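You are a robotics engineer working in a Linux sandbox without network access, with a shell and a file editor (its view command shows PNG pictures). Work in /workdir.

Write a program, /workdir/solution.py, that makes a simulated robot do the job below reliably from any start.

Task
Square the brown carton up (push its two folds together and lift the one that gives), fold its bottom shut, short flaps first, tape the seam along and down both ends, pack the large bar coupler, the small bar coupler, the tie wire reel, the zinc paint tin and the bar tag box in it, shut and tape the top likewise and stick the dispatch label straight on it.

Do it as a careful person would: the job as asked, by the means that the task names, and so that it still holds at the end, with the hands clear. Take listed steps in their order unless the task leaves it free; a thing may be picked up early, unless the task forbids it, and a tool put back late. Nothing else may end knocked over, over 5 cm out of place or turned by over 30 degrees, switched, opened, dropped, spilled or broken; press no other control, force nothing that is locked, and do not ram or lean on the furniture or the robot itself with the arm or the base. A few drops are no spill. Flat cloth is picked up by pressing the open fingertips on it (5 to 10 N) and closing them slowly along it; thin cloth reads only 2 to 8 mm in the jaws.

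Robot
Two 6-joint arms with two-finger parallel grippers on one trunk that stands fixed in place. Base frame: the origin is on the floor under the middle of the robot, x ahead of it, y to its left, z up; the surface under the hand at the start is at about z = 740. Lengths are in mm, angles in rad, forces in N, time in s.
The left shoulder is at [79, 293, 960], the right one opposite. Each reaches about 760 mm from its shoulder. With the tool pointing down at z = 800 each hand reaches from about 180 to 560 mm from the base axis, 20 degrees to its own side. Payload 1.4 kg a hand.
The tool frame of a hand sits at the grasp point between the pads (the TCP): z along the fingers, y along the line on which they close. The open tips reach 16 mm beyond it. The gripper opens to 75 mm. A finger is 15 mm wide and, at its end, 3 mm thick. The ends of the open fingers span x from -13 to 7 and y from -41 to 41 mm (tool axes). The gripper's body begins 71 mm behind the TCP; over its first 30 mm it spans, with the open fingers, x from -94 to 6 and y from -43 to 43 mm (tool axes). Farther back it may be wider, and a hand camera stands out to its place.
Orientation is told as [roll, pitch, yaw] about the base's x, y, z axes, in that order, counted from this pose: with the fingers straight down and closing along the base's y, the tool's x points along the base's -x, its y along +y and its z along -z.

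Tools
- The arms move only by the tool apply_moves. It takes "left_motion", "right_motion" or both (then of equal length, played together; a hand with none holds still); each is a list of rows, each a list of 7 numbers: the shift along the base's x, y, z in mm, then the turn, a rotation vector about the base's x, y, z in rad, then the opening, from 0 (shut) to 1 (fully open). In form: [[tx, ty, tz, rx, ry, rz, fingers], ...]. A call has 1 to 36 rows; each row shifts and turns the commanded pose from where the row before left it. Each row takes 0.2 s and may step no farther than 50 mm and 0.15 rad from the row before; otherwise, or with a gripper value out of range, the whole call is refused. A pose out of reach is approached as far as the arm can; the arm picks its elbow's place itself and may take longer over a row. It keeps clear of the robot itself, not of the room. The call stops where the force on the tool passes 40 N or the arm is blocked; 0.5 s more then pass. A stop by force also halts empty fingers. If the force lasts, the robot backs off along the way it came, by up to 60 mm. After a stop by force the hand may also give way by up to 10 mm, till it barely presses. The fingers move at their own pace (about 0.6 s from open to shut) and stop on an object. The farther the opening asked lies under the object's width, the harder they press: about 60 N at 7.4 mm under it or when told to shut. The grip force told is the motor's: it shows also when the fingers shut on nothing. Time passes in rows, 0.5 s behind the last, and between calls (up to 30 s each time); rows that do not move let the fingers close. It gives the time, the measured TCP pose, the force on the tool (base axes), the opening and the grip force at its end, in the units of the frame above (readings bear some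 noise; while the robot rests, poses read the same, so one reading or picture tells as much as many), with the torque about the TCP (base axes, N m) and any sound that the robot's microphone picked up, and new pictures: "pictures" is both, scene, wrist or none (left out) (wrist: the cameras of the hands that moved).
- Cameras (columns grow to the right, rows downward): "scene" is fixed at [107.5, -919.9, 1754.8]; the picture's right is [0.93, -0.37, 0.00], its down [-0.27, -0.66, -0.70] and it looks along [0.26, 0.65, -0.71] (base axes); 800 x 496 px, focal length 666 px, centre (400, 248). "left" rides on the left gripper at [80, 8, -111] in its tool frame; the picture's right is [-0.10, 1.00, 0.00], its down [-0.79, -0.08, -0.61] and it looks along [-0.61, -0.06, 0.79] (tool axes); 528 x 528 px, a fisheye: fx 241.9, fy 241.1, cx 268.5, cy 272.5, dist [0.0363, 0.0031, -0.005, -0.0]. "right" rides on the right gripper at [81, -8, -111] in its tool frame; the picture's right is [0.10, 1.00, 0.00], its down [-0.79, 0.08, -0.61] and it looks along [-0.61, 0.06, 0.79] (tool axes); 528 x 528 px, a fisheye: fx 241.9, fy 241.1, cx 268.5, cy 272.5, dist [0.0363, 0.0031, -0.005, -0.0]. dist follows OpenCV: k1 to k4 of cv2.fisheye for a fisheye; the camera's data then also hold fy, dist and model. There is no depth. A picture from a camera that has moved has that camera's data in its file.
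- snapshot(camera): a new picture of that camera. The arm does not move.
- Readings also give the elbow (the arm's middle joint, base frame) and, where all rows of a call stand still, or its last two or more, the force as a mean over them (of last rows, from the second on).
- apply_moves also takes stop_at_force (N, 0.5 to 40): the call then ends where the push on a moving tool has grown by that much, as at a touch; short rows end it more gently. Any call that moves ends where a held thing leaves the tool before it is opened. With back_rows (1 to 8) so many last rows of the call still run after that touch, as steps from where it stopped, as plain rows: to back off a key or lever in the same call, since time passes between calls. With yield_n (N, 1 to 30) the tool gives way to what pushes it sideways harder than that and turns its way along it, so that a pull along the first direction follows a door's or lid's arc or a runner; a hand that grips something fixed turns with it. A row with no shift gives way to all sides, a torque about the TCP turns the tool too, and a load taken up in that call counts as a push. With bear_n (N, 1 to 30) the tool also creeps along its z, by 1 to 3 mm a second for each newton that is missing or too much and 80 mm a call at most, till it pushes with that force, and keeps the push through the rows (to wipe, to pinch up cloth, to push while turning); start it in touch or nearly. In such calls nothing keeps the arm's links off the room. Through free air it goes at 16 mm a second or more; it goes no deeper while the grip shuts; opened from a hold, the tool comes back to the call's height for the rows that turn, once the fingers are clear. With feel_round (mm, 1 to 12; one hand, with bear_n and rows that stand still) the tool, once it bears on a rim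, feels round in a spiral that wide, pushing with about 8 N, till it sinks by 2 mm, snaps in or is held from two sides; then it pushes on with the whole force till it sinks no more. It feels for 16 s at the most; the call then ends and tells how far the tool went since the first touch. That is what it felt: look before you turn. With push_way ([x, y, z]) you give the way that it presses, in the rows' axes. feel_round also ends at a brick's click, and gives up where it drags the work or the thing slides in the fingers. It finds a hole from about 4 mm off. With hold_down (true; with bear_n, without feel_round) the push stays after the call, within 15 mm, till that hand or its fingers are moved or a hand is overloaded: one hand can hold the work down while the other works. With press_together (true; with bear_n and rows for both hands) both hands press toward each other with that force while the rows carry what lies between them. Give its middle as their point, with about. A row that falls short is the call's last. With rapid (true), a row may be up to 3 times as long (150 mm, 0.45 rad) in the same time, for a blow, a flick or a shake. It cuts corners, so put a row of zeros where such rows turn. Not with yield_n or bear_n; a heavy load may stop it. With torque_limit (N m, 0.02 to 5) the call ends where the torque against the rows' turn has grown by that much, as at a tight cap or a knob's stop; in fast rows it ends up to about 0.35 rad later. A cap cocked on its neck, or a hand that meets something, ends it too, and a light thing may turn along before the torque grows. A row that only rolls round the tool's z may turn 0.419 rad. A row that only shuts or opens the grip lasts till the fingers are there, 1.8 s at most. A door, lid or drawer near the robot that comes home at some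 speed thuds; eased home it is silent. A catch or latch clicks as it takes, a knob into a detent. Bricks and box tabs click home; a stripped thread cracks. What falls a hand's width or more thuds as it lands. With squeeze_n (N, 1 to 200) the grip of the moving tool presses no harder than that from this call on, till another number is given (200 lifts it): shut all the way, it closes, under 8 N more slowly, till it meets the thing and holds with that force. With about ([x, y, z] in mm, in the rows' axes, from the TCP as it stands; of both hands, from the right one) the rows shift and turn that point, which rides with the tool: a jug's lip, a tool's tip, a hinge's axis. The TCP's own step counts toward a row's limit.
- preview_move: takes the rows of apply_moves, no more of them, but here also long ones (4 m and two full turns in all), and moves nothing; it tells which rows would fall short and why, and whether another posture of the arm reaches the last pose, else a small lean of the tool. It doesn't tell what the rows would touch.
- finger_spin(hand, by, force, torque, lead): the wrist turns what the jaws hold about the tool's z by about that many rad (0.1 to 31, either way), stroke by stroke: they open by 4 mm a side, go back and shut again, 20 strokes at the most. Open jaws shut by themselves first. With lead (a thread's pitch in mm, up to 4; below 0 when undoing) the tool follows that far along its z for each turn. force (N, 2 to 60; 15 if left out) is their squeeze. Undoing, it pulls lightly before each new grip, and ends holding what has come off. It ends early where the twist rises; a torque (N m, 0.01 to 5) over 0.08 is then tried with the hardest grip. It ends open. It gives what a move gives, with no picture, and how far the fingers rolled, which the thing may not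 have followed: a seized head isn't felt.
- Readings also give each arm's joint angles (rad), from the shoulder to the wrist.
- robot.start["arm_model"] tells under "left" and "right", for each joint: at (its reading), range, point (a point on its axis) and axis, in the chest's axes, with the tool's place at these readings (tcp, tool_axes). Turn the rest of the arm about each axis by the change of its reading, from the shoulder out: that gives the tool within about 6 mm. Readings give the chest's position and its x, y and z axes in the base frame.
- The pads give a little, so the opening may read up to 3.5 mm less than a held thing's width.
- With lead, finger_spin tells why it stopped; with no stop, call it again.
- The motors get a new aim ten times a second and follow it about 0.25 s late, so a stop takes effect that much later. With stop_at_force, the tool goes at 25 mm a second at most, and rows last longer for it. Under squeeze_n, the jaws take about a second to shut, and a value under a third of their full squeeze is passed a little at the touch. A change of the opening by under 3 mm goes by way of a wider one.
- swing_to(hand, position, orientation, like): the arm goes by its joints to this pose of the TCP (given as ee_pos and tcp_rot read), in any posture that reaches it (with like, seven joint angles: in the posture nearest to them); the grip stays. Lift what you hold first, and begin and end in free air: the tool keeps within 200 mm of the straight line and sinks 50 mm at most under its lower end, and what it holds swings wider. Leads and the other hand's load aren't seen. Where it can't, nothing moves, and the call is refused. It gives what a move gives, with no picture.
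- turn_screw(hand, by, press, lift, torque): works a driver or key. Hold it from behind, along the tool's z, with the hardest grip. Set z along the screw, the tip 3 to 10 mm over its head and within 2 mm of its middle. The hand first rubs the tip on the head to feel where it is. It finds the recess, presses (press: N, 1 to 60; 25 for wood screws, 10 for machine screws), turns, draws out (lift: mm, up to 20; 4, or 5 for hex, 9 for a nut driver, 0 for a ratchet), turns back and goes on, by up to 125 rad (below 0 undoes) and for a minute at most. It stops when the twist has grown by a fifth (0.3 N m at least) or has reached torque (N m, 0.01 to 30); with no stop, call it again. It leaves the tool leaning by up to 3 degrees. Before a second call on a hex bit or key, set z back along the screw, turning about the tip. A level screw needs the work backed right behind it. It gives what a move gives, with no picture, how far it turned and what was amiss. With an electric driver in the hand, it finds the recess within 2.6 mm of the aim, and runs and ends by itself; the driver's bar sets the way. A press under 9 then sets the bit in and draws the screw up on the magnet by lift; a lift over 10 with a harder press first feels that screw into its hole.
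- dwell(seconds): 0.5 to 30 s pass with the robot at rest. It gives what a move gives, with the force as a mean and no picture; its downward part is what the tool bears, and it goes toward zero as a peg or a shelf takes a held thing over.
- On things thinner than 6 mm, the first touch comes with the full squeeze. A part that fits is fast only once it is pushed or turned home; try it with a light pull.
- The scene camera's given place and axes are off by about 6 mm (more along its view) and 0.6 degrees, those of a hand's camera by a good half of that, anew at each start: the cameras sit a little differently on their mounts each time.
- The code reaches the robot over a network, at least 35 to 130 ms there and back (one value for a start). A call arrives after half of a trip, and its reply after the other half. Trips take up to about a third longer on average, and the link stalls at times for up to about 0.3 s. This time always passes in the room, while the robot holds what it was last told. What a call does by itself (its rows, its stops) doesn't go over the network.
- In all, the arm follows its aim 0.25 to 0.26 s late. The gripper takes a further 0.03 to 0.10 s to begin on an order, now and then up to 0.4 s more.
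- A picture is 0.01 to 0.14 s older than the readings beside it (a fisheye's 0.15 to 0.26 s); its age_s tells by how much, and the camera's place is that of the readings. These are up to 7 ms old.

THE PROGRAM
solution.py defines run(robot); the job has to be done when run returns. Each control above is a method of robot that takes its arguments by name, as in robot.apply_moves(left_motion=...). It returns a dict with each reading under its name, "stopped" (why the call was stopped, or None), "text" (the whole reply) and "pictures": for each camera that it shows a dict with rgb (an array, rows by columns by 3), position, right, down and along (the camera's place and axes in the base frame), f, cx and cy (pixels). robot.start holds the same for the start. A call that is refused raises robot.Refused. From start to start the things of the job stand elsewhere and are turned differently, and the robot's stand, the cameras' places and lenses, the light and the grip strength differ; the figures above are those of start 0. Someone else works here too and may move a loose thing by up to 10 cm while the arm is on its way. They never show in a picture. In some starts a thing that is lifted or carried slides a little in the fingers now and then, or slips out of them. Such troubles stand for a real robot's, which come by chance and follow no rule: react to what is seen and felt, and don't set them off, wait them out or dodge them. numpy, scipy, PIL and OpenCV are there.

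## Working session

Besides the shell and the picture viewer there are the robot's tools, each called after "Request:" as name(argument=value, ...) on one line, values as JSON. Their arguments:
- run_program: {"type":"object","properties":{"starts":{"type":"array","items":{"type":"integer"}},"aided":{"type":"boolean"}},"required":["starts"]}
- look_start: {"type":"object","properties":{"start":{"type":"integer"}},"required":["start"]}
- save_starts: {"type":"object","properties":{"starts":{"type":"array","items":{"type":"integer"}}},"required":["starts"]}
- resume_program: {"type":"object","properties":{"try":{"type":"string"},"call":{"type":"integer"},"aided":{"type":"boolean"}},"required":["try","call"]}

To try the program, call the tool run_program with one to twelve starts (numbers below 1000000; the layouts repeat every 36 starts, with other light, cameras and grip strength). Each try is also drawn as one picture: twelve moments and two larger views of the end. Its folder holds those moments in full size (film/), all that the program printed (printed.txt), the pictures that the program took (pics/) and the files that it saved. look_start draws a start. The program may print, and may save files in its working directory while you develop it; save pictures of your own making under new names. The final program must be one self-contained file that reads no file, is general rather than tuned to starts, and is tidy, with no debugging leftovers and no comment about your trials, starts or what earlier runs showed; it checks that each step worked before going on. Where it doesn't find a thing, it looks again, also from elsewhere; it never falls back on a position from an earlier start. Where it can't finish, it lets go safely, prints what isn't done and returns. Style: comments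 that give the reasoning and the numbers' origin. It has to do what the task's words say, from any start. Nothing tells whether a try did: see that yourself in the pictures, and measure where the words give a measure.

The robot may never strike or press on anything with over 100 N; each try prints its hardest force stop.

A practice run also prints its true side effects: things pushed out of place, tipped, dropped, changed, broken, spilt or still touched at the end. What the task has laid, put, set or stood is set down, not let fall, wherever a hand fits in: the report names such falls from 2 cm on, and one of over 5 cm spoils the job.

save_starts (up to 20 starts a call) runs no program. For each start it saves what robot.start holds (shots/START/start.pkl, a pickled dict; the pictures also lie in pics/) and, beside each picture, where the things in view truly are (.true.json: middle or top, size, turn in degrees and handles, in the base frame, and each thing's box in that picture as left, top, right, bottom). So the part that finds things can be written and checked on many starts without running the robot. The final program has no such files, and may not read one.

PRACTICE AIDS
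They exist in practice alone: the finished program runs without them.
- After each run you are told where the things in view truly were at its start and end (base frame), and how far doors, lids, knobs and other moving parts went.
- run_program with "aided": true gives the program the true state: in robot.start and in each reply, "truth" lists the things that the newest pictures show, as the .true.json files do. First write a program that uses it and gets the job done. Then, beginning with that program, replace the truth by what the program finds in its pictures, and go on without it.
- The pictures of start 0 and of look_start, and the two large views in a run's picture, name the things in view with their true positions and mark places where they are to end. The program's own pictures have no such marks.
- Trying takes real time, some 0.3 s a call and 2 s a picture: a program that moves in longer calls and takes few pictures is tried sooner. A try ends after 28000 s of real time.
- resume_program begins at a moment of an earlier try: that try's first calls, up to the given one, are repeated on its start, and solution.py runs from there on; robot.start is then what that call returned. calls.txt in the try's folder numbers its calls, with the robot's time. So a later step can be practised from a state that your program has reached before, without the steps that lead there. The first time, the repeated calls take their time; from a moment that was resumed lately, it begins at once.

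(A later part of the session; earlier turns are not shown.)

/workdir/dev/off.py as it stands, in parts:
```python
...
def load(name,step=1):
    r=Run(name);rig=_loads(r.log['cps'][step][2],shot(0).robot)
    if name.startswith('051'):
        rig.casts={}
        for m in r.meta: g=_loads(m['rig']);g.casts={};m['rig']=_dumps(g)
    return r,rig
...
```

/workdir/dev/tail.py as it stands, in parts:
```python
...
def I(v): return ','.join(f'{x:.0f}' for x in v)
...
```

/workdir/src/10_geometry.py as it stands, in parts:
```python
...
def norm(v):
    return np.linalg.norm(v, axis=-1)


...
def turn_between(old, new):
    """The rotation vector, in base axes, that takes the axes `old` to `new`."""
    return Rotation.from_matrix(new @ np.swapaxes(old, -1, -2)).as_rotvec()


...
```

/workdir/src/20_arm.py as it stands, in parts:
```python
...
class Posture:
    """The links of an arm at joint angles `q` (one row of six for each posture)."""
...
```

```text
truly, at the start (base frame, mm): brown carton middle [434.0, -170.0, 742.0], turned -71.0 degrees; large bar coupler middle [399.0, 248.0, 756.0], turned 84.0 degrees; brown carton inside top [392.0, -185.0, 828.0], turned -71.0 degrees; small bar coupler middle [370.0, 178.0, 753.0], turned 69.0 degrees; tie wire reel middle [531.0, 45.0, 755.0], turned 92.0 degrees; zinc paint tin middle [559.0, 254.0, 760.0], turned 179.0 degrees; bar tag box middle [496.0, 137.0, 755.0], turned 43.0 degrees; dispatch label middle [628.0, 122.0, 815.0], turned -78.0 degrees; brown carton left bottom flap middle [338.0, -167.0, 749.0], turned to 0.0 degrees (shut 90.0, open 0.0); brown carton front bottom flap middle [346.0, -201.0, 742.0], turned to 0.0 degrees (shut 90.0, open 0.0); brown carton left wall middle [423.0, -137.0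, 749.0], turned to 2.0 degrees (shut 90.0, open 0.0); brown carton left top flap middle [508.0, -108.0, 749.0], turned to 0.0 degrees (shut 90.0, open 0.0); brown carton front top flap middle [523.0, -139.0, 742.0], turned to 0.0 degrees (shut 90.0, open 0.0); brown carton back bottom flap middle [402.0, -362.0, 752.0], turned to 0.0 degrees (shut 90.0, open 0.0); brown carton back wall middle [490.0, -331.0, 752.0], turned to 178.0 degrees (shut 90.0, open 0.0); brown carton back top flap middle [579.0, -300.0, 752.0], turned to 0.0 degrees (shut 90.0, open 0.0)
truly, at the end (base frame, mm): brown carton middle [221.0, -190.0, 849.0], turned -64.0 degrees; large bar coupler middle [399.0, 248.0, 756.0], turned 84.0 degrees; brown carton inside top [282.0, -150.0, 914.0], turned -64.0 degrees; small bar coupler middle [370.0, 178.0, 753.0], turned 69.0 degrees; tie wire reel middle [531.0, 45.0, 755.0], turned 92.0 degrees; zinc paint tin middle [559.0, 254.0, 760.0], turned 179.0 degrees; bar tag box middle [496.0, 137.0, 755.0], turned 43.0 degrees; dispatch label middle [628.0, 122.0, 815.0], turned -78.0 degrees; brown carton right bottom flap middle [316.0, -220.0, 928.0], turned to 86.8 degrees (shut 90.0, open 0.0); brown carton back bottom flap middle [322.0, -124.0, 966.0], turned to 40.1 degrees (shut 90.0, open 0.0); brown carton right wall middle [349.0, -259.0, 887.0], turned to 89.6 degrees (shut 90.0, open 0.0); brown carton front bottom flap middle [221.0, -177.0, 936.0], turned to 40.5 degrees (shut 90.0, open 0.0); brown carton back wall middle [369.0, -111.0, 893.0], turned to 90.4 degrees (shut 90.0, open 0.0); brown carton left bottom flap middle [246.0, -81.0, 908.0], turned to 86.8 degrees (shut 90.0, open 0.0); brown carton right top flap middle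 [374.0, -259.0, 801.0], turned to 0.2 degrees (shut 90.0, open 0.0)
truly, parts that move: brown carton left bottom flap turns from 90 (shut) to 0 (open) degrees: 0 at the start, 0 to 160.3 on the way, 86.8 at the end; brown carton front bottom flap turns from 90 (shut) to 0 (open) degrees: 0 at the start, -12.4 to 83 on the way, 40.5 at the end; brown carton left wall turns from 90 (shut) to 0 (open) degrees: 2 at the start, 2 to 134.1 on the way, 89.6 at the end; brown carton left top flap turns from 90 (shut) to 0 (open) degrees: 0 at the start, 0 to 0.8 on the way, 0.8 at the end; brown carton front top flap turns from 90 (shut) to 0 (open) degrees: 0 at the start, -0.5 to 1.3 on the way, 0.9 at the end; brown carton back bottom flap turns from 90 (shut) to 0 (open) degrees: 0 at the start, -13.2 to 81.1 on the way, 40.1 at the end; brown carton back wall turns from 90 (shut) to 0 (open) degrees: 178 at the start, 45.9 to 178 on the way, 90.4 at the end; brown carton back top flap turns from 90 (shut) to 0 (open) degrees: 0 at the start, -1.4 to 1.4 on the way, -1.4 at the end

start 10: the program ran to its end; ended at 402 s after 270 calls; force stops 0; side effects: none; picture: runs/082_start10/film.png
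truly, at the start (base frame, mm): brown carton middle [410.0, -95.0, 742.0], turned -90.0 degrees; large bar coupler middle [442.0, 321.0, 756.0], turned 174.0 degrees; brown carton inside top [365.0, -95.0, 828.0], turned -90.0 degrees; small bar coupler middle [438.0, 67.0, 753.0], turned 75.0 degrees; tie wire reel middle [411.0, 173.0, 755.0], turned -69.0 degrees; zinc paint tin middle [296.0, 297.0, 760.0], turned 149.0 degrees; bar tag box middle [525.0, 269.0, 755.0], turned 132.0 degrees; dispatch label middle [555.0, 120.0, 815.0], turned -90.0 degrees; brown carton left bottom flap middle [320.0, -60.0, 749.0], turned to 0.0 degrees (shut 90.0, open 0.0); brown carton front bottom flap middle [316.0, -95.0, 742.0], turned to 0.0 degrees (shut 90.0, open 0.0); brown carton left wall middle [410.0, -60.0, 749.0], turned to 2.0 degrees (shut 90.0, open 0.0); brown carton back bottom flap middle [316.0, -265.0, 752.0], turned to 0.0 degrees (shut 90.0, open 0.0); brown carton left top flap middle [500.0, -60.0, 749.0], turned to 0.0 degrees (shut 90.0, open 0.0); brown carton front top flap middle [504.0, -95.0, 742.0], turned to 0.0 degrees (shut 90.0, open 0.0); brown carton back wall middle [410.0, -265.0, 752.0], turned to 178.0 degrees (shut 90.0, open 0.0); brown carton right bottom flap middle [320.0, -300.0, 745.0], turned to -0.0 degrees (shut 90.0, open 0.0)
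truly, at the end (base frame, mm): brown carton middle [343.0, -130.0, 876.0], turned -85.0 degrees; large bar coupler middle [442.0, 321.0, 756.0], turned 174.0 degrees; brown carton inside top [429.0, -122.0, 921.0], turned -85.0 degrees; tie wire reel middle [411.0, 173.0, 755.0], turned -69.0 degrees; zinc paint tin middle [296.0, 297.0, 760.0], turned 149.0 degrees; bar tag box middle [525.0, 269.0, 755.0], turned 132.0 degrees; dispatch label middle [555.0, 120.0, 815.0], turned -90.0 degrees; brown carton right bottom flap middle [438.0, -203.0, 923.0], turned to 89.8 degrees (shut 90.0, open 0.0); brown carton front bottom flap middle [386.0, -126.0, 927.0], turned to 90.1 degrees (shut 90.0, open 0.0); brown carton back bottom flap middle [473.0, -124.0, 927.0], turned to 90.1 degrees (shut 90.0, open 0.0); brown carton right wall middle [441.0, -246.0, 876.0], turned to 87.9 degrees (shut 90.0, open 0.0); brown carton left bottom flap middle [421.0, -47.0, 923.0], turned to 89.8 degrees (shut 90.0, open 0.0); brown carton back wall middle [516.0, -120.0, 876.0], turned to 92.1 degrees (shut 90.0, open 0.0)
truly, parts that move: brown carton left bottom flap turns from 90 (shut) to 0 (open) degrees: 0 at the start, 0 to 162.8 on the way, 89.8 at the end; brown carton front bottom flap turns from 90 (shut) to 0 (open) degrees: 0 at the start, -2.5 to 90.3 on the way, 90.1 at the end; brown carton left wall turns from 90 (shut) to 0 (open) degrees: 2 at the start, 2 to 132.7 on the way, 87.9 at the end; brown carton back bottom flap turns from 90 (shut) to 0 (open) degrees: 0 at the start, -2.2 to 90.3 on the way, 90.1 at the end; brown carton left top flap turns from 90 (shut) to 0 (open) degrees: 0 at the start, 0 to 0 on the way, 0 at the end; brown carton front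 top flap turns from 90 (shut) to 0 (open) degrees: 0 at the start, -0.2 to 0.9 on the way, 0.9 at the end; brown carton back wall turns from 90 (shut) to 0 (open) degrees: 178 at the start, 47.3 to 178 on the way, 92.1 at the end; brown carton right bottom flap turns from 90 (shut) to 0 (open) degrees: -0 at the start, -0 to 165.3 on the way, 89.8 at the end

start 11: the program ran to its end; ended at 869 s after 480 calls; force stops 0; side effects: wk gun is still touched; picture: runs/082_start11/film.png
truly, at the start (base frame, mm): brown carton middle [360.0, -34.0, 742.0], turned -89.0 degrees; large bar coupler middle [326.0, 168.0, 756.0], turned -52.0 degrees; brown carton inside top [316.0, -35.0, 828.0], turned -89.0 degrees; small bar coupler middle [289.0, 383.0, 753.0], turned 65.0 degrees; tie wire reel middle [422.0, 185.0, 755.0], turned 158.0 degrees; zinc paint tin middle [367.0, 331.0, 760.0], turned -161.0 degrees; bar tag box middle [528.0, 410.0, 755.0], turned 45.0 degrees; dispatch label middle [555.0, 220.0, 815.0], turned -90.0 degrees; brown carton left bottom flap middle [270.0, -1.0, 749.0], turned to 0.0 degrees (shut 90.0, open 0.0); brown carton front bottom flap middle [266.0, -36.0, 742.0], turned to 0.0 degrees (shut 90.0, open 0.0); brown carton left wall middle [360.0, 1.0, 749.0], turned to 2.0 degrees (shut 90.0, open 0.0); brown carton left top flap middle [450.0, 3.0, 749.0], turned to 0.0 degrees (shut 90.0, open 0.0); brown carton back bottom flap middle [270.0, -206.0, 752.0], turned to 0.0 degrees (shut 90.0, open 0.0); brown carton front top flap middle [454.0, -32.0, 742.0], turned to 0.0 degrees (shut 90.0, open 0.0); brown carton back wall middle [364.0, -204.0, 752.0], turned to 178.0 degrees (shut 90.0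, open 0.0); brown carton back top flap middle [457.0, -202.0, 752.0], turned to 0.0 degrees (shut 90.0, open 0.0)
truly, at the end (base frame, mm): brown carton middle [511.0, -95.0, 792.0], turned -80.0 degrees; dispatch label middle [555.0, 220.0, 815.0], turned -90.0 degrees; red tape gun middle [381.0, 186.0, 1142.0], turned -81.0 degrees; brown carton left top flap middle [412.0, -33.0, 839.0], turned to 90.0 degrees (shut 90.0, open 0.0); brown carton front top flap middle [468.0, -102.0, 843.0], turned to 90.2 degrees (shut 90.0, open 0.0); brown carton back top flap middle [382.0, -118.0, 843.0], turned to 90.3 degrees (shut 90.0, open 0.0); brown carton left wall middle [404.0, 10.0, 792.0], turned to 89.7 degrees (shut 90.0, open 0.0); brown carton right top flap middle [439.0, -188.0, 839.0], turned to 90.0 degrees (shut 90.0, open 0.0); brown carton back wall middle [340.0, -125.0, 792.0], turned to 90.3 degrees (shut 90.0, open 0.0); label feeder middle [581.0, 220.0, 777.0], turned -90.0 degrees; brown carton right wall middle [446.0, -230.0, 792.0], turned to 89.7 degrees (shut 90.0, open 0.0)
truly, parts that move: brown carton left bottom flap turns from 90 (shut) to 0 (open) degrees: 0 at the start, 0 to 163.3 on the way, 89.7 at the end; brown carton front bottom flap turns from 90 (shut) to 0 (open) degrees: 0 at the start, -1.8 to 90.3 on the way, 90 at the end; brown carton left wall turns from 90 (shut) to 0 (open) degrees: 2 at the start, 2 to 134.2 on the way, 89.7 at the end; brown carton left top flap turns from 90 (shut) to 0 (open) degrees: 0 at the start, 0 to 162.9 on the way, 90 at the end; brown carton back bottom flap turns from 90 (shut) to 0 (open) degrees: 0 at the start, 0 to 90.3 on the way, 90 at the end; brown carton front top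 flap turns from 90 (shut) to 0 (open) degrees: 0 at the start, 0 to 90.3 on the way, 90.2 at the end; brown carton back wall turns from 90 (shut) to 0 (open) degrees: 178 at the start, 45.8 to 178 on the way, 90.3 at the end; brown carton back top flap turns from 90 (shut) to 0 (open) degrees: 0 at the start, 0 to 90.3 on the way, 90.3 at the end

start 12: the program ran to its end; ended at 449 s after 266 calls; force stops 0; side effects: none; picture: runs/082_start12/film.png
truly, at the start (base frame, mm): brown carton middle [417.0, -211.0, 742.0], turned -59.0 degrees; large bar coupler middle [507.0, 86.0, 756.0], turned 106.0 degrees; brown carton inside top [379.0, -234.0, 828.0], turned -59.0 degrees; small bar coupler middle [515.0, 177.0, 753.0], turned 24.0 degrees; tie wire reel middle [338.0, 209.0, 755.0], turned -10.0 degrees; zinc paint tin middle [373.0, 125.0, 760.0], turned -100.0 degrees; bar tag box middle [627.0, 271.0, 755.0], turned -57.0 degrees; dispatch label middle [615.0, 38.0, 815.0], turned -112.0 degrees; brown carton left bottom flap middle [322.0, -228.0, 749.0], turned to 0.0 degrees (shut 90.0, open 0.0); brown carton front bottom flap middle [337.0, -260.0, 742.0], turned to 0.0 degrees (shut 90.0, open 0.0); brown carton left wall middle [399.0, -181.0, 749.0], turned to 2.0 degrees (shut 90.0, open 0.0); brown carton left top flap middle [476.0, -135.0, 749.0], turned to 0.0 degrees (shut 90.0, open 0.0); brown carton front top flap middle [498.0, -163.0, 742.0], turned to 0.0 degrees (shut 90.0, open 0.0); brown carton back bottom flap middle [425.0, -405.0, 752.0], turned to 0.0 degrees (shut 90.0, open 0.0); brown carton back wall middle [505.0, -357.0, 752.0], turned to 178.0 degrees (shut 90.0, open 0.0); brown carton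 back top flap middle [585.0, -308.0, 752.0], turned to 0.0 degrees (shut 90.0, open 0.0)
truly, at the end (base frame, mm): brown carton middle [360.0, -142.0, 876.0], turned -84.0 degrees; large bar coupler middle [507.0, 86.0, 756.0], turned 106.0 degrees; brown carton inside top [447.0, -133.0, 921.0], turned -84.0 degrees; small bar coupler middle [515.0, 177.0, 753.0], turned 24.0 degrees; tie wire reel middle [338.0, 209.0, 755.0], turned -10.0 degrees; zinc paint tin middle [373.0, 125.0, 760.0], turned -100.0 degrees; bar tag box middle [627.0, 271.0, 755.0], turned -57.0 degrees; dispatch label middle [615.0, 38.0, 815.0], turned -112.0 degrees; brown carton right bottom flap middle [455.0, -212.0, 923.0], turned to 89.7 degrees (shut 90.0, open 0.0); brown carton front bottom flap middle [403.0, -138.0, 927.0], turned to 90.0 degrees (shut 90.0, open 0.0); brown carton back bottom flap middle [490.0, -130.0, 927.0], turned to 90.0 degrees (shut 90.0, open 0.0); brown carton right wall middle [459.0, -255.0, 876.0], turned to 89.7 degrees (shut 90.0, open 0.0); brown carton left bottom flap middle [439.0, -56.0, 923.0], turned to 89.7 degrees (shut 90.0, open 0.0); brown carton back wall middle [533.0, -125.0, 876.0], turned to 90.3 degrees (shut 90.0, open 0.0)
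truly, parts that move: brown carton left bottom flap turns from 90 (shut) to 0 (open) degrees: 0 at the start, 0 to 160 on the way, 89.7 at the end; brown carton front bottom flap turns from 90 (shut) to 0 (open) degrees: 0 at the start, -10.3 to 90.3 on the way, 90 at the end; brown carton left wall turns from 90 (shut) to 0 (open) degrees: 2 at the start, 2 to 133.7 on the way, 89.7 at the end; brown carton left top flap turns from 90 (shut) to 0 (open) degrees: 0 at the start, 0 to 0 on the way, 0 at the end; brown carton front top flap turns from 90 (shut) to 0 (open) degrees: 0 at the start, -0.6 to 1.3 on the way, 1 at the end; brown carton back bottom flap turns from 90 (shut) to 0 (open) degrees: 0 at the start, -14.2 to 90.3 on the way, 90 at the end; brown carton back wall turns from 90 (shut) to 0 (open) degrees: 178 at the start, 46.3 to 178 on the way, 90.3 at the end; brown carton back top flap turns from 90 (shut) to 0 (open) degrees: 0 at the start, -1.1 to 6 on the way, 0.2 at the end

start 13: the program ran to its end; ended at 584 s after 347 calls; force stops 0; side effects: none; picture: runs/082_start13/film.png
truly, at the start (base frame, mm): large bar coupler middle [510.0, 200.0, 756.0], turned 27.0 degrees; brown carton inside top [474.0, -15.0, 828.0], turned -101.0 degrees; small bar coupler middle [362.0, 367.0, 753.0], turned 89.0 degrees; tie wire reel middle [454.0, 408.0, 755.0], turned 95.0 degrees; zinc paint tin middle [481.0, 311.0, 760.0], turned -80.0 degrees; bar tag box middle [691.0, 343.0, 755.0], turned -10.0 degrees; dispatch label middle [655.0, 220.0, 815.0], turned -90.0 degrees; brown carton front bottom flap middle [425.0, -6.0, 742.0], turned to 0.0 degrees (shut 90.0, open 0.0); brown carton left bottom flap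 middle [435.0, 28.0, 749.0], turned to 0.0 degrees (shut 90.0, open 0.0); brown carton back bottom flap middle [394.0, -173.0, 752.0], turned to 0.0 degrees (shut 90.0, open 0.0); brown carton left wall middle [524.0, 11.0, 749.0], turned to 2.0 degrees (shut 90.0, open 0.0); brown carton back wall middle [486.0, -190.0, 752.0], turned to 178.0 degrees (shut 90.0, open 0.0); brown carton left top flap middle [612.0, -5.0, 749.0], turned to 0.0 degrees (shut 90.0, open 0.0); brown carton front top flap middle [610.0, -40.0, 742.0], turned to 0.0 degrees (shut 90.0, open 0.0); brown carton back top flap middle [579.0, -207.0, 752.0], turned to 0.0 degrees (shut 90.0, open 0.0); label feeder middle [681.0, 220.0, 777.0], turned -90.0 degrees
truly, at the end (base frame, mm): brown carton middle [540.0, -125.0, 792.0], turned -84.0 degrees; large bar coupler middle [456.0, -232.0, 763.0], turned 101.0 degrees; brown carton inside top [453.0, -134.0, 748.0], turned -84.0 degrees; small bar coupler middle [488.0, -104.0, 759.0], turned -174.0 degrees; tie wire reel middle [378.0, 231.0, 768.0], turned -179.0 degrees; zinc paint tin middle [481.0, 311.0, 760.0], turned -80.0 degrees; bar tag box middle [691.0, 343.0, 755.0], turned -10.0 degrees; dispatch label middle [655.0, 220.0, 815.0], turned -90.0 degrees; brown carton right top flap middle [466.0, -255.0, 882.0], turned to 1.5 degrees (shut 90.0, open 0.0); brown carton back top flap middle [368.0, -146.0, 886.0], turned to 0.9 degrees (shut 90.0, open 0.0); brown carton front top flap middle [539.0, -125.0, 886.0], turned to 0.9 degrees (shut 90.0, open 0.0)
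truly, parts that move: brown carton front bottom flap turns from 90 (shut) to 0 (open) degrees: 0 at the start, 0 to 90.3 on the way, 90.2 at the end; brown carton left bottom flap turns from 90 (shut) to 0 (open) degrees: 0 at the start, 0 to 164.6 on the way, 89.9 at the end; brown carton back bottom flap turns from 90 (shut) to 0 (open) degrees: 0 at the start, 0 to 90.3 on the way, 90 at the end; brown carton left wall turns from 90 (shut) to 0 (open) degrees: 2 at the start, 2 to 132.9 on the way, 88.8 at the end; brown carton back wall turns from 90 (shut) to 0 (open) degrees: 178 at the start, 47.1 to 178 on the way, 91.2 at the end; brown carton left top flap turns from 90 (shut) to 0 (open) degrees: 0 at the start, 0 to 5 on the way, 1.4 at the end; brown carton front top flap turns from 90 (shut) to 0 (open) degrees: 0 at the start, 0 to 1 on the way, 0.9 at the end; brown carton back top flap turns from 90 (shut) to 0 (open) degrees: 0 at the start, -0.1 to 1.3 on the way, 0.9 at the end

start 14: the program ran to its end; ended at 928 s after 473 calls; force stops 0; side effects: none; picture: runs/082_start14/film.png
truly, at the start (base frame, mm): brown carton middle [373.0, -39.0, 742.0], turned -92.0 degrees; large bar coupler middle [302.0, 194.0, 756.0], turned 178.0 degrees; brown carton inside top [329.0, -38.0, 828.0], turned -92.0 degrees; small bar coupler middle [373.0, 301.0, 753.0], turned -156.0 degrees; tie wire reel middle [429.0, 221.0, 755.0], turned 177.0 degrees; zinc paint tin middle [364.0, 414.0, 760.0], turned -152.0 degrees; bar tag box middle [488.0, 429.0, 755.0], turned -79.0 degrees; dispatch label middle [538.0, 213.0, 815.0], turned -126.0 degrees; brown carton left bottom flap middle [285.0, -2.0, 749.0], turned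 to 0.0 degrees (shut 90.0, open 0.0); brown carton front bottom flap middle [280.0, -37.0, 742.0], turned to 0.0 degrees (shut 90.0, open 0.0); brown carton left wall middle [375.0, -4.0, 749.0], turned to 2.0 degrees (shut 90.0, open 0.0); brown carton back bottom flap middle [274.0, -206.0, 752.0], turned to 0.0 degrees (shut 90.0, open 0.0); brown carton left top flap middle [464.0, -7.0, 749.0], turned to 0.0 degrees (shut 90.0, open 0.0); label feeder middle [560.0, 197.0, 777.0], turned -126.0 degrees; brown carton front top flap middle [467.0, -42.0, 742.0], turned to 0.0 degrees (shut 90.0, open 0.0); brown carton back wall middle [368.0, -209.0, 752.0], turned to 178.0 degrees (shut 90.0, open 0.0)
truly, at the end (base frame, mm): brown carton middle [549.0, -124.0, 792.0], turned -83.0 degrees; dispatch label middle [421.0, -138.0, 845.0], turned -174.0 degrees; brown carton right top flap middle [472.0, -213.0, 839.0], turned to 89.9 degrees (shut 90.0, open 0.0); brown carton back top flap middle [419.0, -140.0, 843.0], turned to 90.2 degrees (shut 90.0, open 0.0)
truly, parts that move: brown carton left bottom flap turns from 90 (shut) to 0 (open) degrees: 0 at the start, 0 to 163.2 on the way, 89.7 at the end; brown carton front bottom flap turns from 90 (shut) to 0 (open) degrees: 0 at the start, -4.3 to 90.3 on the way, 90 at the end; brown carton left wall turns from 90 (shut) to 0 (open) degrees: 2 at the start, 2 to 133.8 on the way, 89.6 at the end; brown carton back bottom flap turns from 90 (shut) to 0 (open) degrees: 0 at the start, -4.3 to 90.3 on the way, 90 at the end; brown carton left top flap turns from 90 (shut) to 0 (open) degrees: 0 at the start, 0 to 163.9 on the way, 89.9 at the end; brown carton front top flap turns from 90 (shut)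 to 0 (open) degrees: 0 at the start, -0.2 to 90.3 on the way, 90.1 at the end; brown carton back wall turns from 90 (shut) to 0 (open) degrees: 178 at the start, 46.2 to 178 on the way, 90.4 at the end; brown carton back top flap turns from 90 (shut) to 0 (open) degrees: 0 at the start, -2.1 to 90.3 on the way, 90.2 at the end
```

```bash
cd /workdir; dev/o "GAVE|ALL DONE" | grep -v "'heard'" | cut -c1-170; grep -v "^  " tmp/dry_a.txt | grep FAIL| cut -c1-200
```

```text
# 082_start0
SETBACK 130 stopped in row 31 (left hand): the arm was blocked (hand on something outside); the commanded pose is now the measured one ['tape:2524', 'run_gun:2509', 'roll
   ** 152 stopped in row 7 (left hand): the arm was blocked (hand on something outside); the commanded pose is now the measured one {'stopped in row 7 (left hand)': 'the 
SETBACK 152 stopped in row 7 (left hand): the arm was blocked (hand on something outside); the commanded pose is now the measured one ['tape:2524', 'run_gun:2509', 'roll:
SETBACK 180 stopped in row 31 (left hand): the arm was blocked (hand on something outside); the commanded pose is now the measured one ['tape:2524', 'run_gun:2509', 'roll
   ** 201 stopped in row 17 (left hand): the arm was blocked (hand on something outside); the commanded pose is now the measured one {'stopped in row 17 (left hand)': 'th
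SETBACK 201 stopped in row 17 (left hand): the arm was blocked (hand on something outside); the commanded pose is now the measured one ['tape:2524', 'run_gun:2501', '_mov
GAVE UP tape the bottom
# 082_start1
   ** 26 stopped in row 9 (left hand): the arm was blocked (arm near the other arm); the commanded pose is now the measured one {'stopped in row 9 (left hand)': 'the arm 
   ** 29  {'left hand out of reach, approached as far as the arm can': 'row 1 (row 1: the arm would meet the other arm; short by 8.0 mm and 0.052 rad)'}
SETBACK 29 left hand out of reach, approached as far as the arm can: row 1 (row 1: the arm would meet the other arm; short by 8.0 mm and 0.052 rad) ['survey:1658', 'calib
   ** 164 stopped in row 1 (right hand): the held thing left the tool; the commanded pose is now the measured one {'stopped in row 1 (right hand)': 'the held thing left t
SETBACK 164 stopped in row 1 (right hand): the held thing left the tool; the commanded pose is now the measured one ['tape:2524', 'run_gun:2492', 'travel:891', 'follow:91
   ** 231 stopped in row 12 (left hand): the arm was blocked (hand on something outside); the commanded pose is now the measured one {'stopped in row 12 (left hand)': 'th
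SETBACK 231 stopped in row 12 (left hand): the arm was blocked (hand on something outside); the commanded pose is now the measured one ['tape:2524', 'run_gun:2514', '_mov
SETBACK 255 stopped in row 31 (left hand): the arm was blocked (hand on something outside); the commanded pose is now the measured one ['tape:2524', 'run_gun:2509', 'roll
SETBACK 283 the roller has left its way ['tape:2524', 'run_gun:2509', 'roll:2461']
GAVE UP tape the bottom
# 082_start10
   ** 44 stopped in row 7 (left hand): the held thing left the tool; the commanded pose is now the measured one {'stopped in row 7 (left hand)': 'the held thing left the 
SETBACK 44 stopped in row 7 (left hand): the held thing left the tool; the commanded pose is now the measured one ['square_up:1866', 'make_room:2665', 'shift:2641', 'fetc
   ** 140 stopped in row 16 (right hand): the held thing left the tool; the commanded pose is now the measured one {'stopped in row 16 (right hand)': 'the held thing left
SETBACK 140 stopped in row 16 (right hand): the held thing left the tool; the commanded pose is now the measured one ['tape:2524', 'run_gun:2492', 'travel:891', 'follow:9
SETBACK 182 stopped in row 31 (left hand): the arm was blocked (hand on something outside); the commanded pose is now the measured one ['tape:2524', 'run_gun:2509', 'roll
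   ** 197 stopped (right hand): the held thing left the tool; the commanded pose is now the measured one {'stopped (right hand)': 'the held thing left the tool; the comma
SETBACK 231 the tape gun is not to be seen ['tape:2524', 'run_gun:2497', 'check_gun:2420', 'return_gun:2447', 'locate:1545']
SETBACK 264 the tape gun is not to be seen ['tape:2524', 'run_gun:2489', 'fetch_gun:2371', 'line_up:1681', 'locate_gun:2307', 'locate:1545']
GAVE UP tape the bottom
# 082_start11
SETBACK 16 the views of the carton do not agree ['survey:1658', 'calibrate:1419']
   ** 141 stopped in row 17 (left hand): the arm was blocked (hand on something outside); the commanded pose is now the measured one {'stopped in row 17 (left hand)': 'th
SETBACK 141 stopped in row 17 (left hand): the arm was blocked (hand on something outside); the commanded pose is now the measured one ['tape:2524', 'run_gun:2501', '_mov
SETBACK 452 right hand out of reach, approached as far as the arm can: row 14 (row 14: the arm would meet the other arm; short by 4.0 mm and 0.0 rad) ['tape:2524', 'run_g
   ** 456  {'right hand out of reach, approached as far as the arm can': 'row 1 (row 1: the arm would meet the other arm; short by 24.0 mm and 0.035 rad)'}
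SETBACK 456 right hand out of reach, approached as far as the arm can: row 1 (row 1: the arm would meet the other arm; short by 24.0 mm and 0.035 rad) ['recover:2993', 'l
   ** 460  {'right hand out of reach, approached as far as the arm can': 'row 1 (row 1: the arm would meet the other arm; short by 25.0 mm and 0.035 rad)'}
SETBACK 460 right hand out of reach, approached as far as the arm can: row 1 (row 1: the arm would meet the other arm; short by 25.0 mm and 0.035 rad) ['recover:2993', 'l
   ** 468  {'left hand out of reach, approached as far as the arm can': 'row 2 (row 2: the arm would meet the other arm; short by 36.0 mm and 0.035 rad)'}
SETBACK 468 left hand out of reach, approached as far as the arm can: row 2 (row 2: the arm would meet the other arm; short by 36.0 mm and 0.035 rad) ['recover:2998', 'pa
GAVE UP tape the top
# 082_start12
SETBACK 152 the gun has turned in the fingers ['tape:2524', 'run_gun:2497', 'check_gun:2421']
   ** 197 stopped in row 17 (left hand): the arm was blocked (hand on something outside); the commanded pose is now the measured one {'stopped in row 17 (left hand)': 'th
SETBACK 197 stopped in row 17 (left hand): the arm was blocked (hand on something outside); the commanded pose is now the measured one ['tape:2524', 'run_gun:2501', '_mov
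SETBACK 221 stopped in row 30 (left hand): the arm was blocked (hand on something outside); the commanded pose is now the measured one ['tape:2524', 'run_gun:2509', 'roll
SETBACK 246 stopped in row 30 (left hand): the arm was blocked (hand on something outside); the commanded pose is now the measured one ['tape:2524', 'run_gun:2509', 'roll
GAVE UP tape the bottom
# 082_start13
   ** 270 stopped in row 13 (left hand): the held thing left the tool; the commanded pose is now the measured one {'stopped in row 13 (left hand)': 'the held thing left t
SETBACK 270 stopped in row 13 (left hand): the held thing left the tool; the commanded pose is now the measured one ['pack:2770', 'take_up:2754', 'pass_on:2738', 'shift:2
SETBACK 300 the fingers have missed the tie wire reel ['pack:2770', 'take_up:2754', 'pass_on:2738', 'shift:2641', 'fetch:2600', 'take:1710', 'grasp:808']
SETBACK 321 the fingers have missed the tie wire reel ['pack:2770', 'take_up:2754', 'pass_on:2738', 'shift:2641', 'fetch:2600', 'take:1710', 'grasp:808']
SETBACK 340 the fingers have missed the tie wire reel ['pack:2770', 'take_up:2754', 'pass_on:2738', 'shift:2641', 'fetch:2600', 'take:1710', 'grasp:808']
GAVE UP pack the tie wire reel
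# 082_start14
ALL DONE
# 082_start2
ALL DONE
# 082_start4
SETBACK 43 the fingers have missed the tie wire reel ['square_up:1866', 'make_room:2665', 'shift:2641', 'fetch:2600', 'take:1710', 'grasp:808']
   ** 241 stopped in row 4 (left hand): the held thing left the tool; the commanded pose is now the measured one {'stopped in row 4 (left hand)': 'the held thing left the
SETBACK 241 stopped in row 4 (left hand): the held thing left the tool; the commanded pose is now the measured one ['pack:2770', 'take_up:2754', 'pass_on:2738', 'shift:26
SETBACK 280 the left hand has no room (-138 mm at best) ['pack:2770', 'take_up:2754', 'pass_on:2738', 'shift:2641', 'fetch:2596', 'line_up:1676', 'best:722']
SETBACK 304 the left hand has no room (-8 mm at best) ['pack:2770', 'take_up:2754', 'pass_on:2738', 'shift:2641', 'fetch:2596', 'line_up:1676', 'best:722']
SETBACK 330 the left hand has no room (-7 mm at best) ['pack:2770', 'take_up:2754', 'pass_on:2738', 'shift:2641', 'fetch:2596', 'line_up:1676', 'best:722']
GAVE UP pack the large bar coupler
# 082_start5
   ** 129 stopped in row 19 (right hand): the held thing left the tool; the commanded pose is now the measured one {'stopped in row 19 (right hand)': 'the held thing left
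SETBACK 129 stopped in row 19 (right hand): the held thing left the tool; the commanded pose is now the measured one ['tape:2524', 'run_gun:2492', 'travel:891', 'follow:9
SETBACK 179 the right arm finds no free way ['tape:2524', 'run_gun:2491', 'turn_gun_over:2387', 'travel:888', 'travel:890', 'route:863']
SETBACK 199 the right arm finds no free way ['tape:2524', 'run_gun:2491', 'turn_gun_over:2387', 'travel:888', 'travel:890', 'route:863']
   ** 241 stopped in row 20 (right hand): the arm was blocked; the commanded pose is now the measured one {'stopped in row 20 (right hand)': 'the arm was blocked; the com
SETBACK 241 stopped in row 20 (right hand): the arm was blocked; the commanded pose is now the measured one ['tape:2524', 'run_gun:2492', 'travel:891', 'follow:912', '_pl
GAVE UP tape the bottom
   ** 245 stopped in row 2 (right hand): the arm was blocked; the commanded pose is now the measured one {'stopped in row 2 (right hand)': 'the arm was blocked; the comma
   ** 246 stopped in row 2 (right hand): the arm was blocked; the commanded pose is now the measured one {'stopped in row 2 (right hand)': 'the arm was blocked; the comma
   ** 247 stopped in row 2 (right hand): the arm was blocked; the commanded pose is now the measured one {'stopped in row 2 (right hand)': 'the arm was blocked; the comma
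# 082_start6
   ** 58 stopped in row 31 (left hand): the force on the tool passed its limit at 40 N (the readings are from after the stop); the commanded pose is now the measured one 
SETBACK 58 stopped in row 31 (left hand): the force on the tool passed its limit at 40 N (the readings are from after the stop); the commanded pose is now the measured on
SETBACK 181 stopped in row 31 (left hand): the arm was blocked (hand on something outside); the commanded pose is now the measured one ['tape:2524', 'run_gun:2509', 'roll
SETBACK 206 stopped in row 30 (left hand): the arm was blocked (hand on something outside); the commanded pose is now the measured one ['tape:2524', 'run_gun:2509', 'roll
SETBACK 234 stopped in row 13 (left hand): the arm was blocked (hand on something outside); the commanded pose is now the measured one ['tape:2524', 'run_gun:2509', 'roll
   ** 256 stopped in row 17 (left hand): the arm was blocked (hand on something outside); the commanded pose is now the measured one {'stopped in row 17 (left hand)': 'th
SETBACK 256 stopped in row 17 (left hand): the arm was blocked (hand on something outside); the commanded pose is now the measured one ['tape:2524', 'run_gun:2501', '_mov
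GAVE UP tape the bottom
   ** 264  {'right hand out of reach, approached as far as the arm can': "row 33 (row 33: the arm can't take that pose from this posture; short by 4.0 mm and 0.017 rad)"}
# 082_start9
   ** 104  {'right hand out of reach, approached as far as the arm can': 'row 3 (row 3: joint 4 at its end (1 is at the shoulder); short by 6.0 mm and 0.017 rad)'}
SETBACK 104 right hand out of reach, approached as far as the arm can: row 3 (row 3: joint 4 at its end (1 is at the shoulder); short by 6.0 mm and 0.017 rad) ['fold_in:2
SETBACK 152 the tape gun has come down on something ['tape:2524', 'run_gun:2489', 'fetch_gun:2370', 'move_gun:2360', 'put:1718']
   ** 165  {'right hand out of reach, approached as far as the arm can': 'row 14 (row 14: joint 6 at its end (1 is at the shoulder); short by 4.0 mm and 0.087 rad)'}
SETBACK 165 right hand out of reach, approached as far as the arm can: row 14 (row 14: joint 6 at its end (1 is at the shoulder); short by 4.0 mm and 0.087 rad) ['tape:25
   ** 186  {'right hand out of reach, approached as far as the arm can': 'row 4 (row 4: joint 6 at its end (1 is at the shoulder); short by 12.0 mm and 0.087 rad)'}
SETBACK 186 right hand out of reach, approached as far as the arm can: row 4 (row 4: joint 6 at its end (1 is at the shoulder); short by 12.0 mm and 0.087 rad) ['tape:252
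SETBACK 218 the carton does not look as it should ['tape:2524', 'run_gun:2486', 'crease_long_flaps:2201', 'locate_carton:1652']
GAVE UP tape the bottom
   ** 233 stopped in row 3 (right hand): the force on the tool passed its limit at 40 N (the readings are from after the stop); the commanded pose is now the measured one
11:26
5 45s 60s 95s 205s 236s 268s 314s pack the tie wire reel FAILS the right hand has no room (-6 mm at best) pack:240 take_up:225 fetch:66 460,-137,6 cpu 16
8 square the carton up FAILS there is no place where both hands reach the folds square_up:142 slide_flat:66 184,-435,-53 cpu 21
16 25s 39s 77s 213s 246s 291s 340s pack the tie wire reel FAILS the tie wire reel cannot be passed to the right hand pack:240 take_up:224 pass_on:210 460,-137,6 cpu 19
18 square the carton up FAILS there is no place where both hands reach the folds square_up:142 slide_flat:66 199,-382,-45 cpu 28
28 25s 39s 78s 216s 249s pack the large bar coupler FAILS the large bar coupler cannot be passed to the right hand pack:240 take_up:224 pass_on:210 460,-145,6 cpu 22
```

```bash
cd /workdir
cat > dev/s <<'EOF'
#!/bin/bash
# s run [pattern]: short list of setbacks
for d in /workdir/runs/$1*; do echo "# $(basename $d)"; grep -E "${2:-zzzz}|^SETBACK|Error|GAVE|ALL DONE" $d/out.txt | sed -E "s/; the commanded pose is now the measured one//; s/out of reach, approached as far as the arm can: row [0-9]+//; s/'_(move|play)2.*//; s/stopped in row [0-9]+ //; s/SETBACK//; s/'//g" | cut -c1-190; done; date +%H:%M
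EOF
chmod +x dev/s; grep -H "  shut" runs/080*/out.txt runs/082_start{0,2,14,6,11}/out.txt | sed 's/runs.//;s/.out.txt: *shut//' | tr '\n' ' '; grep -A4 -B3 -m2 "^SETBACK" runs/082_start0/out.txt | cut -c1-170;  grep -A3 -m2 "^SETBACK 141" runs/082_start11/out.txt | cut -c1-170
```

```text
080_start0 (30, 40) 080_start1 (30, 40) 080_start1 (30, 45) 080_start3 (30, 40) 080_start3 (30, 45) 080_start4 (30, 40) 082_start0 (30, 40) 082_start0 (30, 40) 082_start0 (30, 40) 082_start0 (30, 40) 082_start2 (30, 40) 082_start2 (30, 45) 082_start14 (30, 40) 082_start14 (30, 45) 082_start6 (30, 40) 082_start6 (30, 40) 082_start6 (30, 40) 082_start6 (30, 40) 082_start11 (30, 35) 082_start11 (30, 40) 082_start11 (30, 45)   roller -1,-141,6
   ** 130 stopped in row 31 (left hand): the arm was blocked (hand on something outside); the commanded pose is now the measured one {'heard': 'rip, rip, rip', 'stopped i
tape the bottom: stopped in row 31 (left hand): the arm was blocked (hand on something outside); the commanded pose is now the measured one
SETBACK 130 stopped in row 31 (left hand): the arm was blocked (hand on something outside); the commanded pose is now the measured one ['tape:2524', 'run_gun:2509', 'roll
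 130  l at 443,-123,936 lag 0,0,0 0,0,0 F -2,1,-0 gap 36.9
 130  r at 484,-294,1117 lag 0,0,0 0,0,0 F -0,-1,0 gap 21.9
      truth 444,-139,6,90 bbf=90 fbf=90 lbf=90 rbf=90 btf=1? ftf=1 ltf=0 rtf=-0 bw=91 lw=89 rw=89
  match 0.88 0.96 180 447,-140,5,89,90,90
--
  steady (0, 10, -50, 55, -60)
   ** 152 stopped in row 7 (left hand): the arm was blocked (hand on something outside); the commanded pose is now the measured one {'stopped in row 7 (left hand)': 'the 
tape the bottom: stopped in row 7 (left hand): the arm was blocked (hand on something outside); the commanded pose is now the measured one
SETBACK 152 stopped in row 7 (left hand): the arm was blocked (hand on something outside); the commanded pose is now the measured one ['tape:2524', 'run_gun:2509', 'roll:
 152  l at 448,-119,937 lag 0,0,0 0,0,0 F -1,-0,-0 gap 37.8
 152  r at 487,-355,1014 lag 0,0,0 0,0,0 F -0,-1,-4 gap 21.9
      truth 445,-132,6,90 bbf=90 fbf=90 lbf=90 rbf=90 btf=1? ftf=0 ltf=0? rtf=-0? bw=91 lw=89 rw=89
  match 0.87 0.70 200 447,-134,6,89,90,90
SETBACK 141 stopped in row 17 (left hand): the arm was blocked (hand on something outside); the commanded pose is now the measured one ['tape:2524', 'run_gun:2501', '_mov
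 141  l at 428,-125,956 lag 0,0,0 0,0,0 F -0,0,3 gap 38.3
 141  r at 444,-393,1015 lag 0,0,0 0,0,0 F -0,0,-4 gap 21.8
      truth 412,-139,1,90 bbf=68 fbf=72 lbf=89 rbf=89 btf=0? ftf=1? ltf=0 rtf=-0? bw=92 lw=88 rw=88
```

```bash
cd /workdir; cat > tmp/t.py <<'EOF'
exec(open('/workdir/dev/off.py').read())
for d in sorted(glob.glob('/workdir/runs/08[02]_*')):
    L=pickle.load(open(d+'/log.pkl','rb'));out=[]
    for name,n,cmd,read,e in L['fric']:
        s=1 if name=='left' else -1;P=Posture(s,np.array([cmd[-1],read]))
        out.append((norm(P.tcp[0]-P.tcp[1]),np.degrees(norm(turn_between(*P.axes))),n,I(np.degrees(cmd[-1]-read))))
    out.sort(reverse=True);o=out[0];p=max(out,key=lambda o:o[1]);print(d[-11:],I(o[:3]),o[3],'|',I(p[:3]),p[3])
EOF
python3 tmp/t.py
```

```text
/080_start0 107,20,128 -0,6,4,9,6,0 | 107,20,128 -0,6,4,9,6,0
/080_start1 131,23,414 -0,6,4,13,1,0 | 131,23,414 -0,6,4,13,1,0
/080_start3 116,21,457 -0,6,4,11,0,-1 | 109,21,153 0,6,3,11,6,-0
/080_start4 130,23,468 -3,7,3,11,4,-4 | 127,24,531 -3,7,2,12,4,-4
/082_start0 120,23,151 -0,6,4,12,4,-1 | 120,23,126 0,6,4,11,5,1
/082_start1 123,24,281 -0,6,4,13,6,0 | 123,24,281 -0,6,4,13,6,0
082_start10 114,22,179 -0,6,4,11,5,0 | 114,22,179 -0,6,4,11,5,0
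082_start11 115,20,451 -0,7,4,10,-0,-1 | 114,23,165 -0,6,3,12,7,-0
082_start12 116,21,243 0,6,5,10,5,0 | 116,22,219 -0,6,4,11,6,0
082_start13 111,22,138 -0,6,3,12,6,-0 | 111,22,138 -0,6,3,12,6,-0
082_start14 123,21,398 -0,6,4,10,5,0 | 121,23,121 -0,6,4,12,7,1
/082_start2 117,22,121 -0,6,4,12,6,-0 | 117,22,119 -0,6,4,12,5,-0
/082_start4 121,22,169 -0,6,4,12,2,-2 | 119,23,163 -0,6,4,13,5,0
/082_start5 36,7,85 -1,1,2,3,4,-0 | 32,10,112 0,2,2,6,0,1
/082_start6 118,23,231 0,6,4,13,6,-0 | 118,23,231 0,6,4,13,6,-0
/082_start9 47,8,99 -0,2,1,6,1,-1 | 41,11,122 0,2,1,7,-0,0
```

```bash
cd /workdir; cat > dev/v <<'EOF'
#!/bin/bash
# v run from-regex [lines]
grep -v -E "^   \*\*|^[a-z].*: " /workdir/runs/$1/out.txt | grep -E -m1 -B${4:-0} -A${3:-30} "$2" | sed -E "s/; the commanded pose is now the measured one//; s/out of reach, approached as far as the arm can: row [0-9]+//; s/'_(move|play)2.*//; s/lag 0,0,0 0,0,0 //; s/^ +//; s/'//g; s/ bw=.*//" | cut -c1-170
EOF
chmod +x dev/v; dev/v 082_start10 "SETBACK 140" 48 | grep -v match; dev/v 082_start1 "SETBACK 164" 30 | grep -v match; python3 - <<'EOF'
import pickle
L=pickle.load(open('/workdir/runs/082_start10/log.pkl','rb'))
print([(i,m['camera'][0],m['call']) for i,m in enumerate(L['views']) if 182<m['call']<222])
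EOF
```

```text
SETBACK 140 stopped in row 16 (right hand): the held thing left the tool [tape:2524, run_gun:2492, travel:891, follow:912, 
140  l at 382,8,969 F 0,0,-0 gap 25.7
140  r at 498,-521,911 F 0,0,1 gap 0.0
truth 430,-135,5,90 bbf=40 fbf=42 lbf=89 rbf=88 btf=1? ftf=1 ltf=0 rtf=-0
search tape gun 0 740 0.35 555,-675 -> 0.29 553,-669,94 true 497,-579,769
search tape gun 3 740 0.22 430,-659 -> 0.04 430,-659,88 true 497,-579,769
search tape gun 0 740 0.64 470,-655 -> 0.67 463,-661,52 true 497,-579,769
search tape gun 3 740 0.34 470,-654 -> 0.92 464,-659,-129 true 497,-579,769
search tape gun 0 740 0.56 465,-663 -> 0.59 459,-662,52 true 497,-579,769
search tape gun 3 740 0.36 447,-666 -> 0.26 451,-658,70 true 497,-579,769
truth 430,-135,5,90 bbf=40? fbf=42? lbf=89? rbf=88? btf=1? ftf=1? ltf=0? rtf=-0?
search tape gun 0 740 0.48 460,-661 -> 0.95 459,-661,52 true 497,-579,769
gun -20
grasp tape gun 21.9 of 20
shut (30, 40)
in hand [ 5.7 -0.9  1.3] 0.8157894736842105
steady (0, 40, -30, 55, -30)
roller -1,-140,6
SETBACK 182 stopped in row 31 (left hand): the arm was blocked (hand on something outside) [tape:2524, run_gun:2509, roll:2456, 
182  l at 437,-119,937 F -1,-0,-0 gap 37.6
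182  r at 472,-294,1123 F 1,-0,0 gap 21.9
truth 430,-135,5,90 bbf=90 fbf=90 lbf=90 rbf=90 btf=1 ftf=1 ltf=0 rtf=-0
truth 430,-135,5,90 bbf=90 fbf=90 lbf=90 rbf=90 btf=1 ftf=1 ltf=0? rtf=-0
shut (30, 40)
in hand [0. 0. 0.] 0.02631578947368421
search tape gun 0 740 0.32 375,-521 -> 0.05 376,-520,-15 true 493,-549,789
search tape gun 0 740 0.30 490,-631 -> 0.13 492,-639,63 true 493,-549,789
search tape gun 0 740 0.48 510,-631 -> 0.16 508,-636,71 true 493,-549,789
search tape gun 0 740 0.43 510,-641 -> 0.14 506,-641,72 true 493,-549,789
search tape gun 0 740 0.51 515,-634 -> 0.23 513,-637,74 true 493,-549,789
search tape gun 0 740 0.30 475,-629 -> 0.10 480,-630,64 true 493,-549,789
search tape gun 0 740 0.43 505,-639 -> 0.13 509,-641,83 true 493,-549,789
SETBACK 231 the tape gun is not to be seen [tape:2524, run_gun:2497, check_gun:2420, return_gun:2447, locate:1545]
231  l at 431,-108,1023 lag -1,-2,1 -0,-1,-1 F 0,0,-1 gap 75.0
231  r at 400,-587,1004 lag -0,-3,7 -2,0,1 F 2,-2,1 gap 0.0
truth 429,-122,5,90 bbf=90 fbf=90 lbf=90 rbf=90 btf=1? ftf=1 ltf=0? rtf=1
truth 429,-122,5,90 bbf=90 fbf=90 lbf=90 rbf=90 btf=1? ftf=1? ltf=0? rtf=1?
search tape gun 0 740 0.27 470,-646 -> 0.08 469,-647,63 true 493,-549,789
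search tape gun 0 740 0.37 485,-516 -> 0.16 479,-513,-88 true 493,-549,789
search tape gun 0 740 0.42 510,-646 -> 0.12 510,-645,71 true 493,-549,789
search tape gun 0 740 0.49 510,-641 -> 0.15 508,-642,74 true 493,-549,789
search tape gun 0 740 0.50 510,-644 -> 0.16 509,-641,74 true 493,-549,789
SETBACK 164 stopped in row 1 (right hand): the held thing left the tool [tape:2524, run_gun:2492, travel:891, follow:912, 
164  l at 389,16,969 F 0,-1,-0 gap 25.7
164  r at 380,-612,805 F 1,-1,-0 gap 0.0
truth 438,-130,2,90 bbf=41 fbf=42 lbf=89 rbf=89 btf=0? ftf=1 ltf=0 rtf=-0?
search tape gun 0 740 0.62 323,-623 -> 0.85 321,-622,18 true 405,-578,769
search tape gun 3 740 0.32 323,-623 -> 0.57 322,-622,-163 true 405,-578,769
search tape gun 0 740 0.60 323,-621 -> 0.71 322,-622,18 true 405,-578,769
search tape gun 3 740 0.31 348,-615 -> 0.31 352,-613,17 true 405,-578,769
truth 438,-130,2,90 bbf=41 fbf=42 lbf=89? rbf=89 btf=0 ftf=1? ltf=0? rtf=-0
truth 490,-127,-6,90 bbf=41 fbf=42 lbf=89 rbf=89 btf=0? ftf=-1 ltf=0 rtf=-0
place 10 0,440,-137,6
carry dict_values([(80, 70, 15, -180), (70, 70, 5, -60)])
search tape gun 0 740 0.50 328,-618 -> 0.74 319,-621,17 true 405,-578,769
gun 0
grasp tape gun 21.9 of 20
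shut (30, 40)
in hand [ 0.6 -2.2 -0.1] 0.8157894736842105
steady (0, 10, -50, 45, -30)
roller -1,-141,7
roller 0,-110,69
roller 1,-74,68
SETBACK 231 stopped in row 12 (left hand): the arm was blocked (hand on something outside) [tape:2524, run_gun:2514, 
231  l at 437,-132,935 F 0,0,-0 gap 0.0
231  r at 428,141,930 F 0,-0,-2 gap 21.9
[(90, 'l', 183), (91, 'r', 184), (92, 's', 185), (93, 'l', 192), (94, 'r', 193), (95, 's', 194), (96, 's', 195), (97, 'l', 199), (98, 's', 200), (99, 'r', 201), (100, 'r', 209), (101, 's', 210), (102, 'r', 212), (103, 's', 213), (104, 'r', 215), (105, 's', 216), (106, 'r', 218), (107, 's', 219), (108, 'r', 221)]
```

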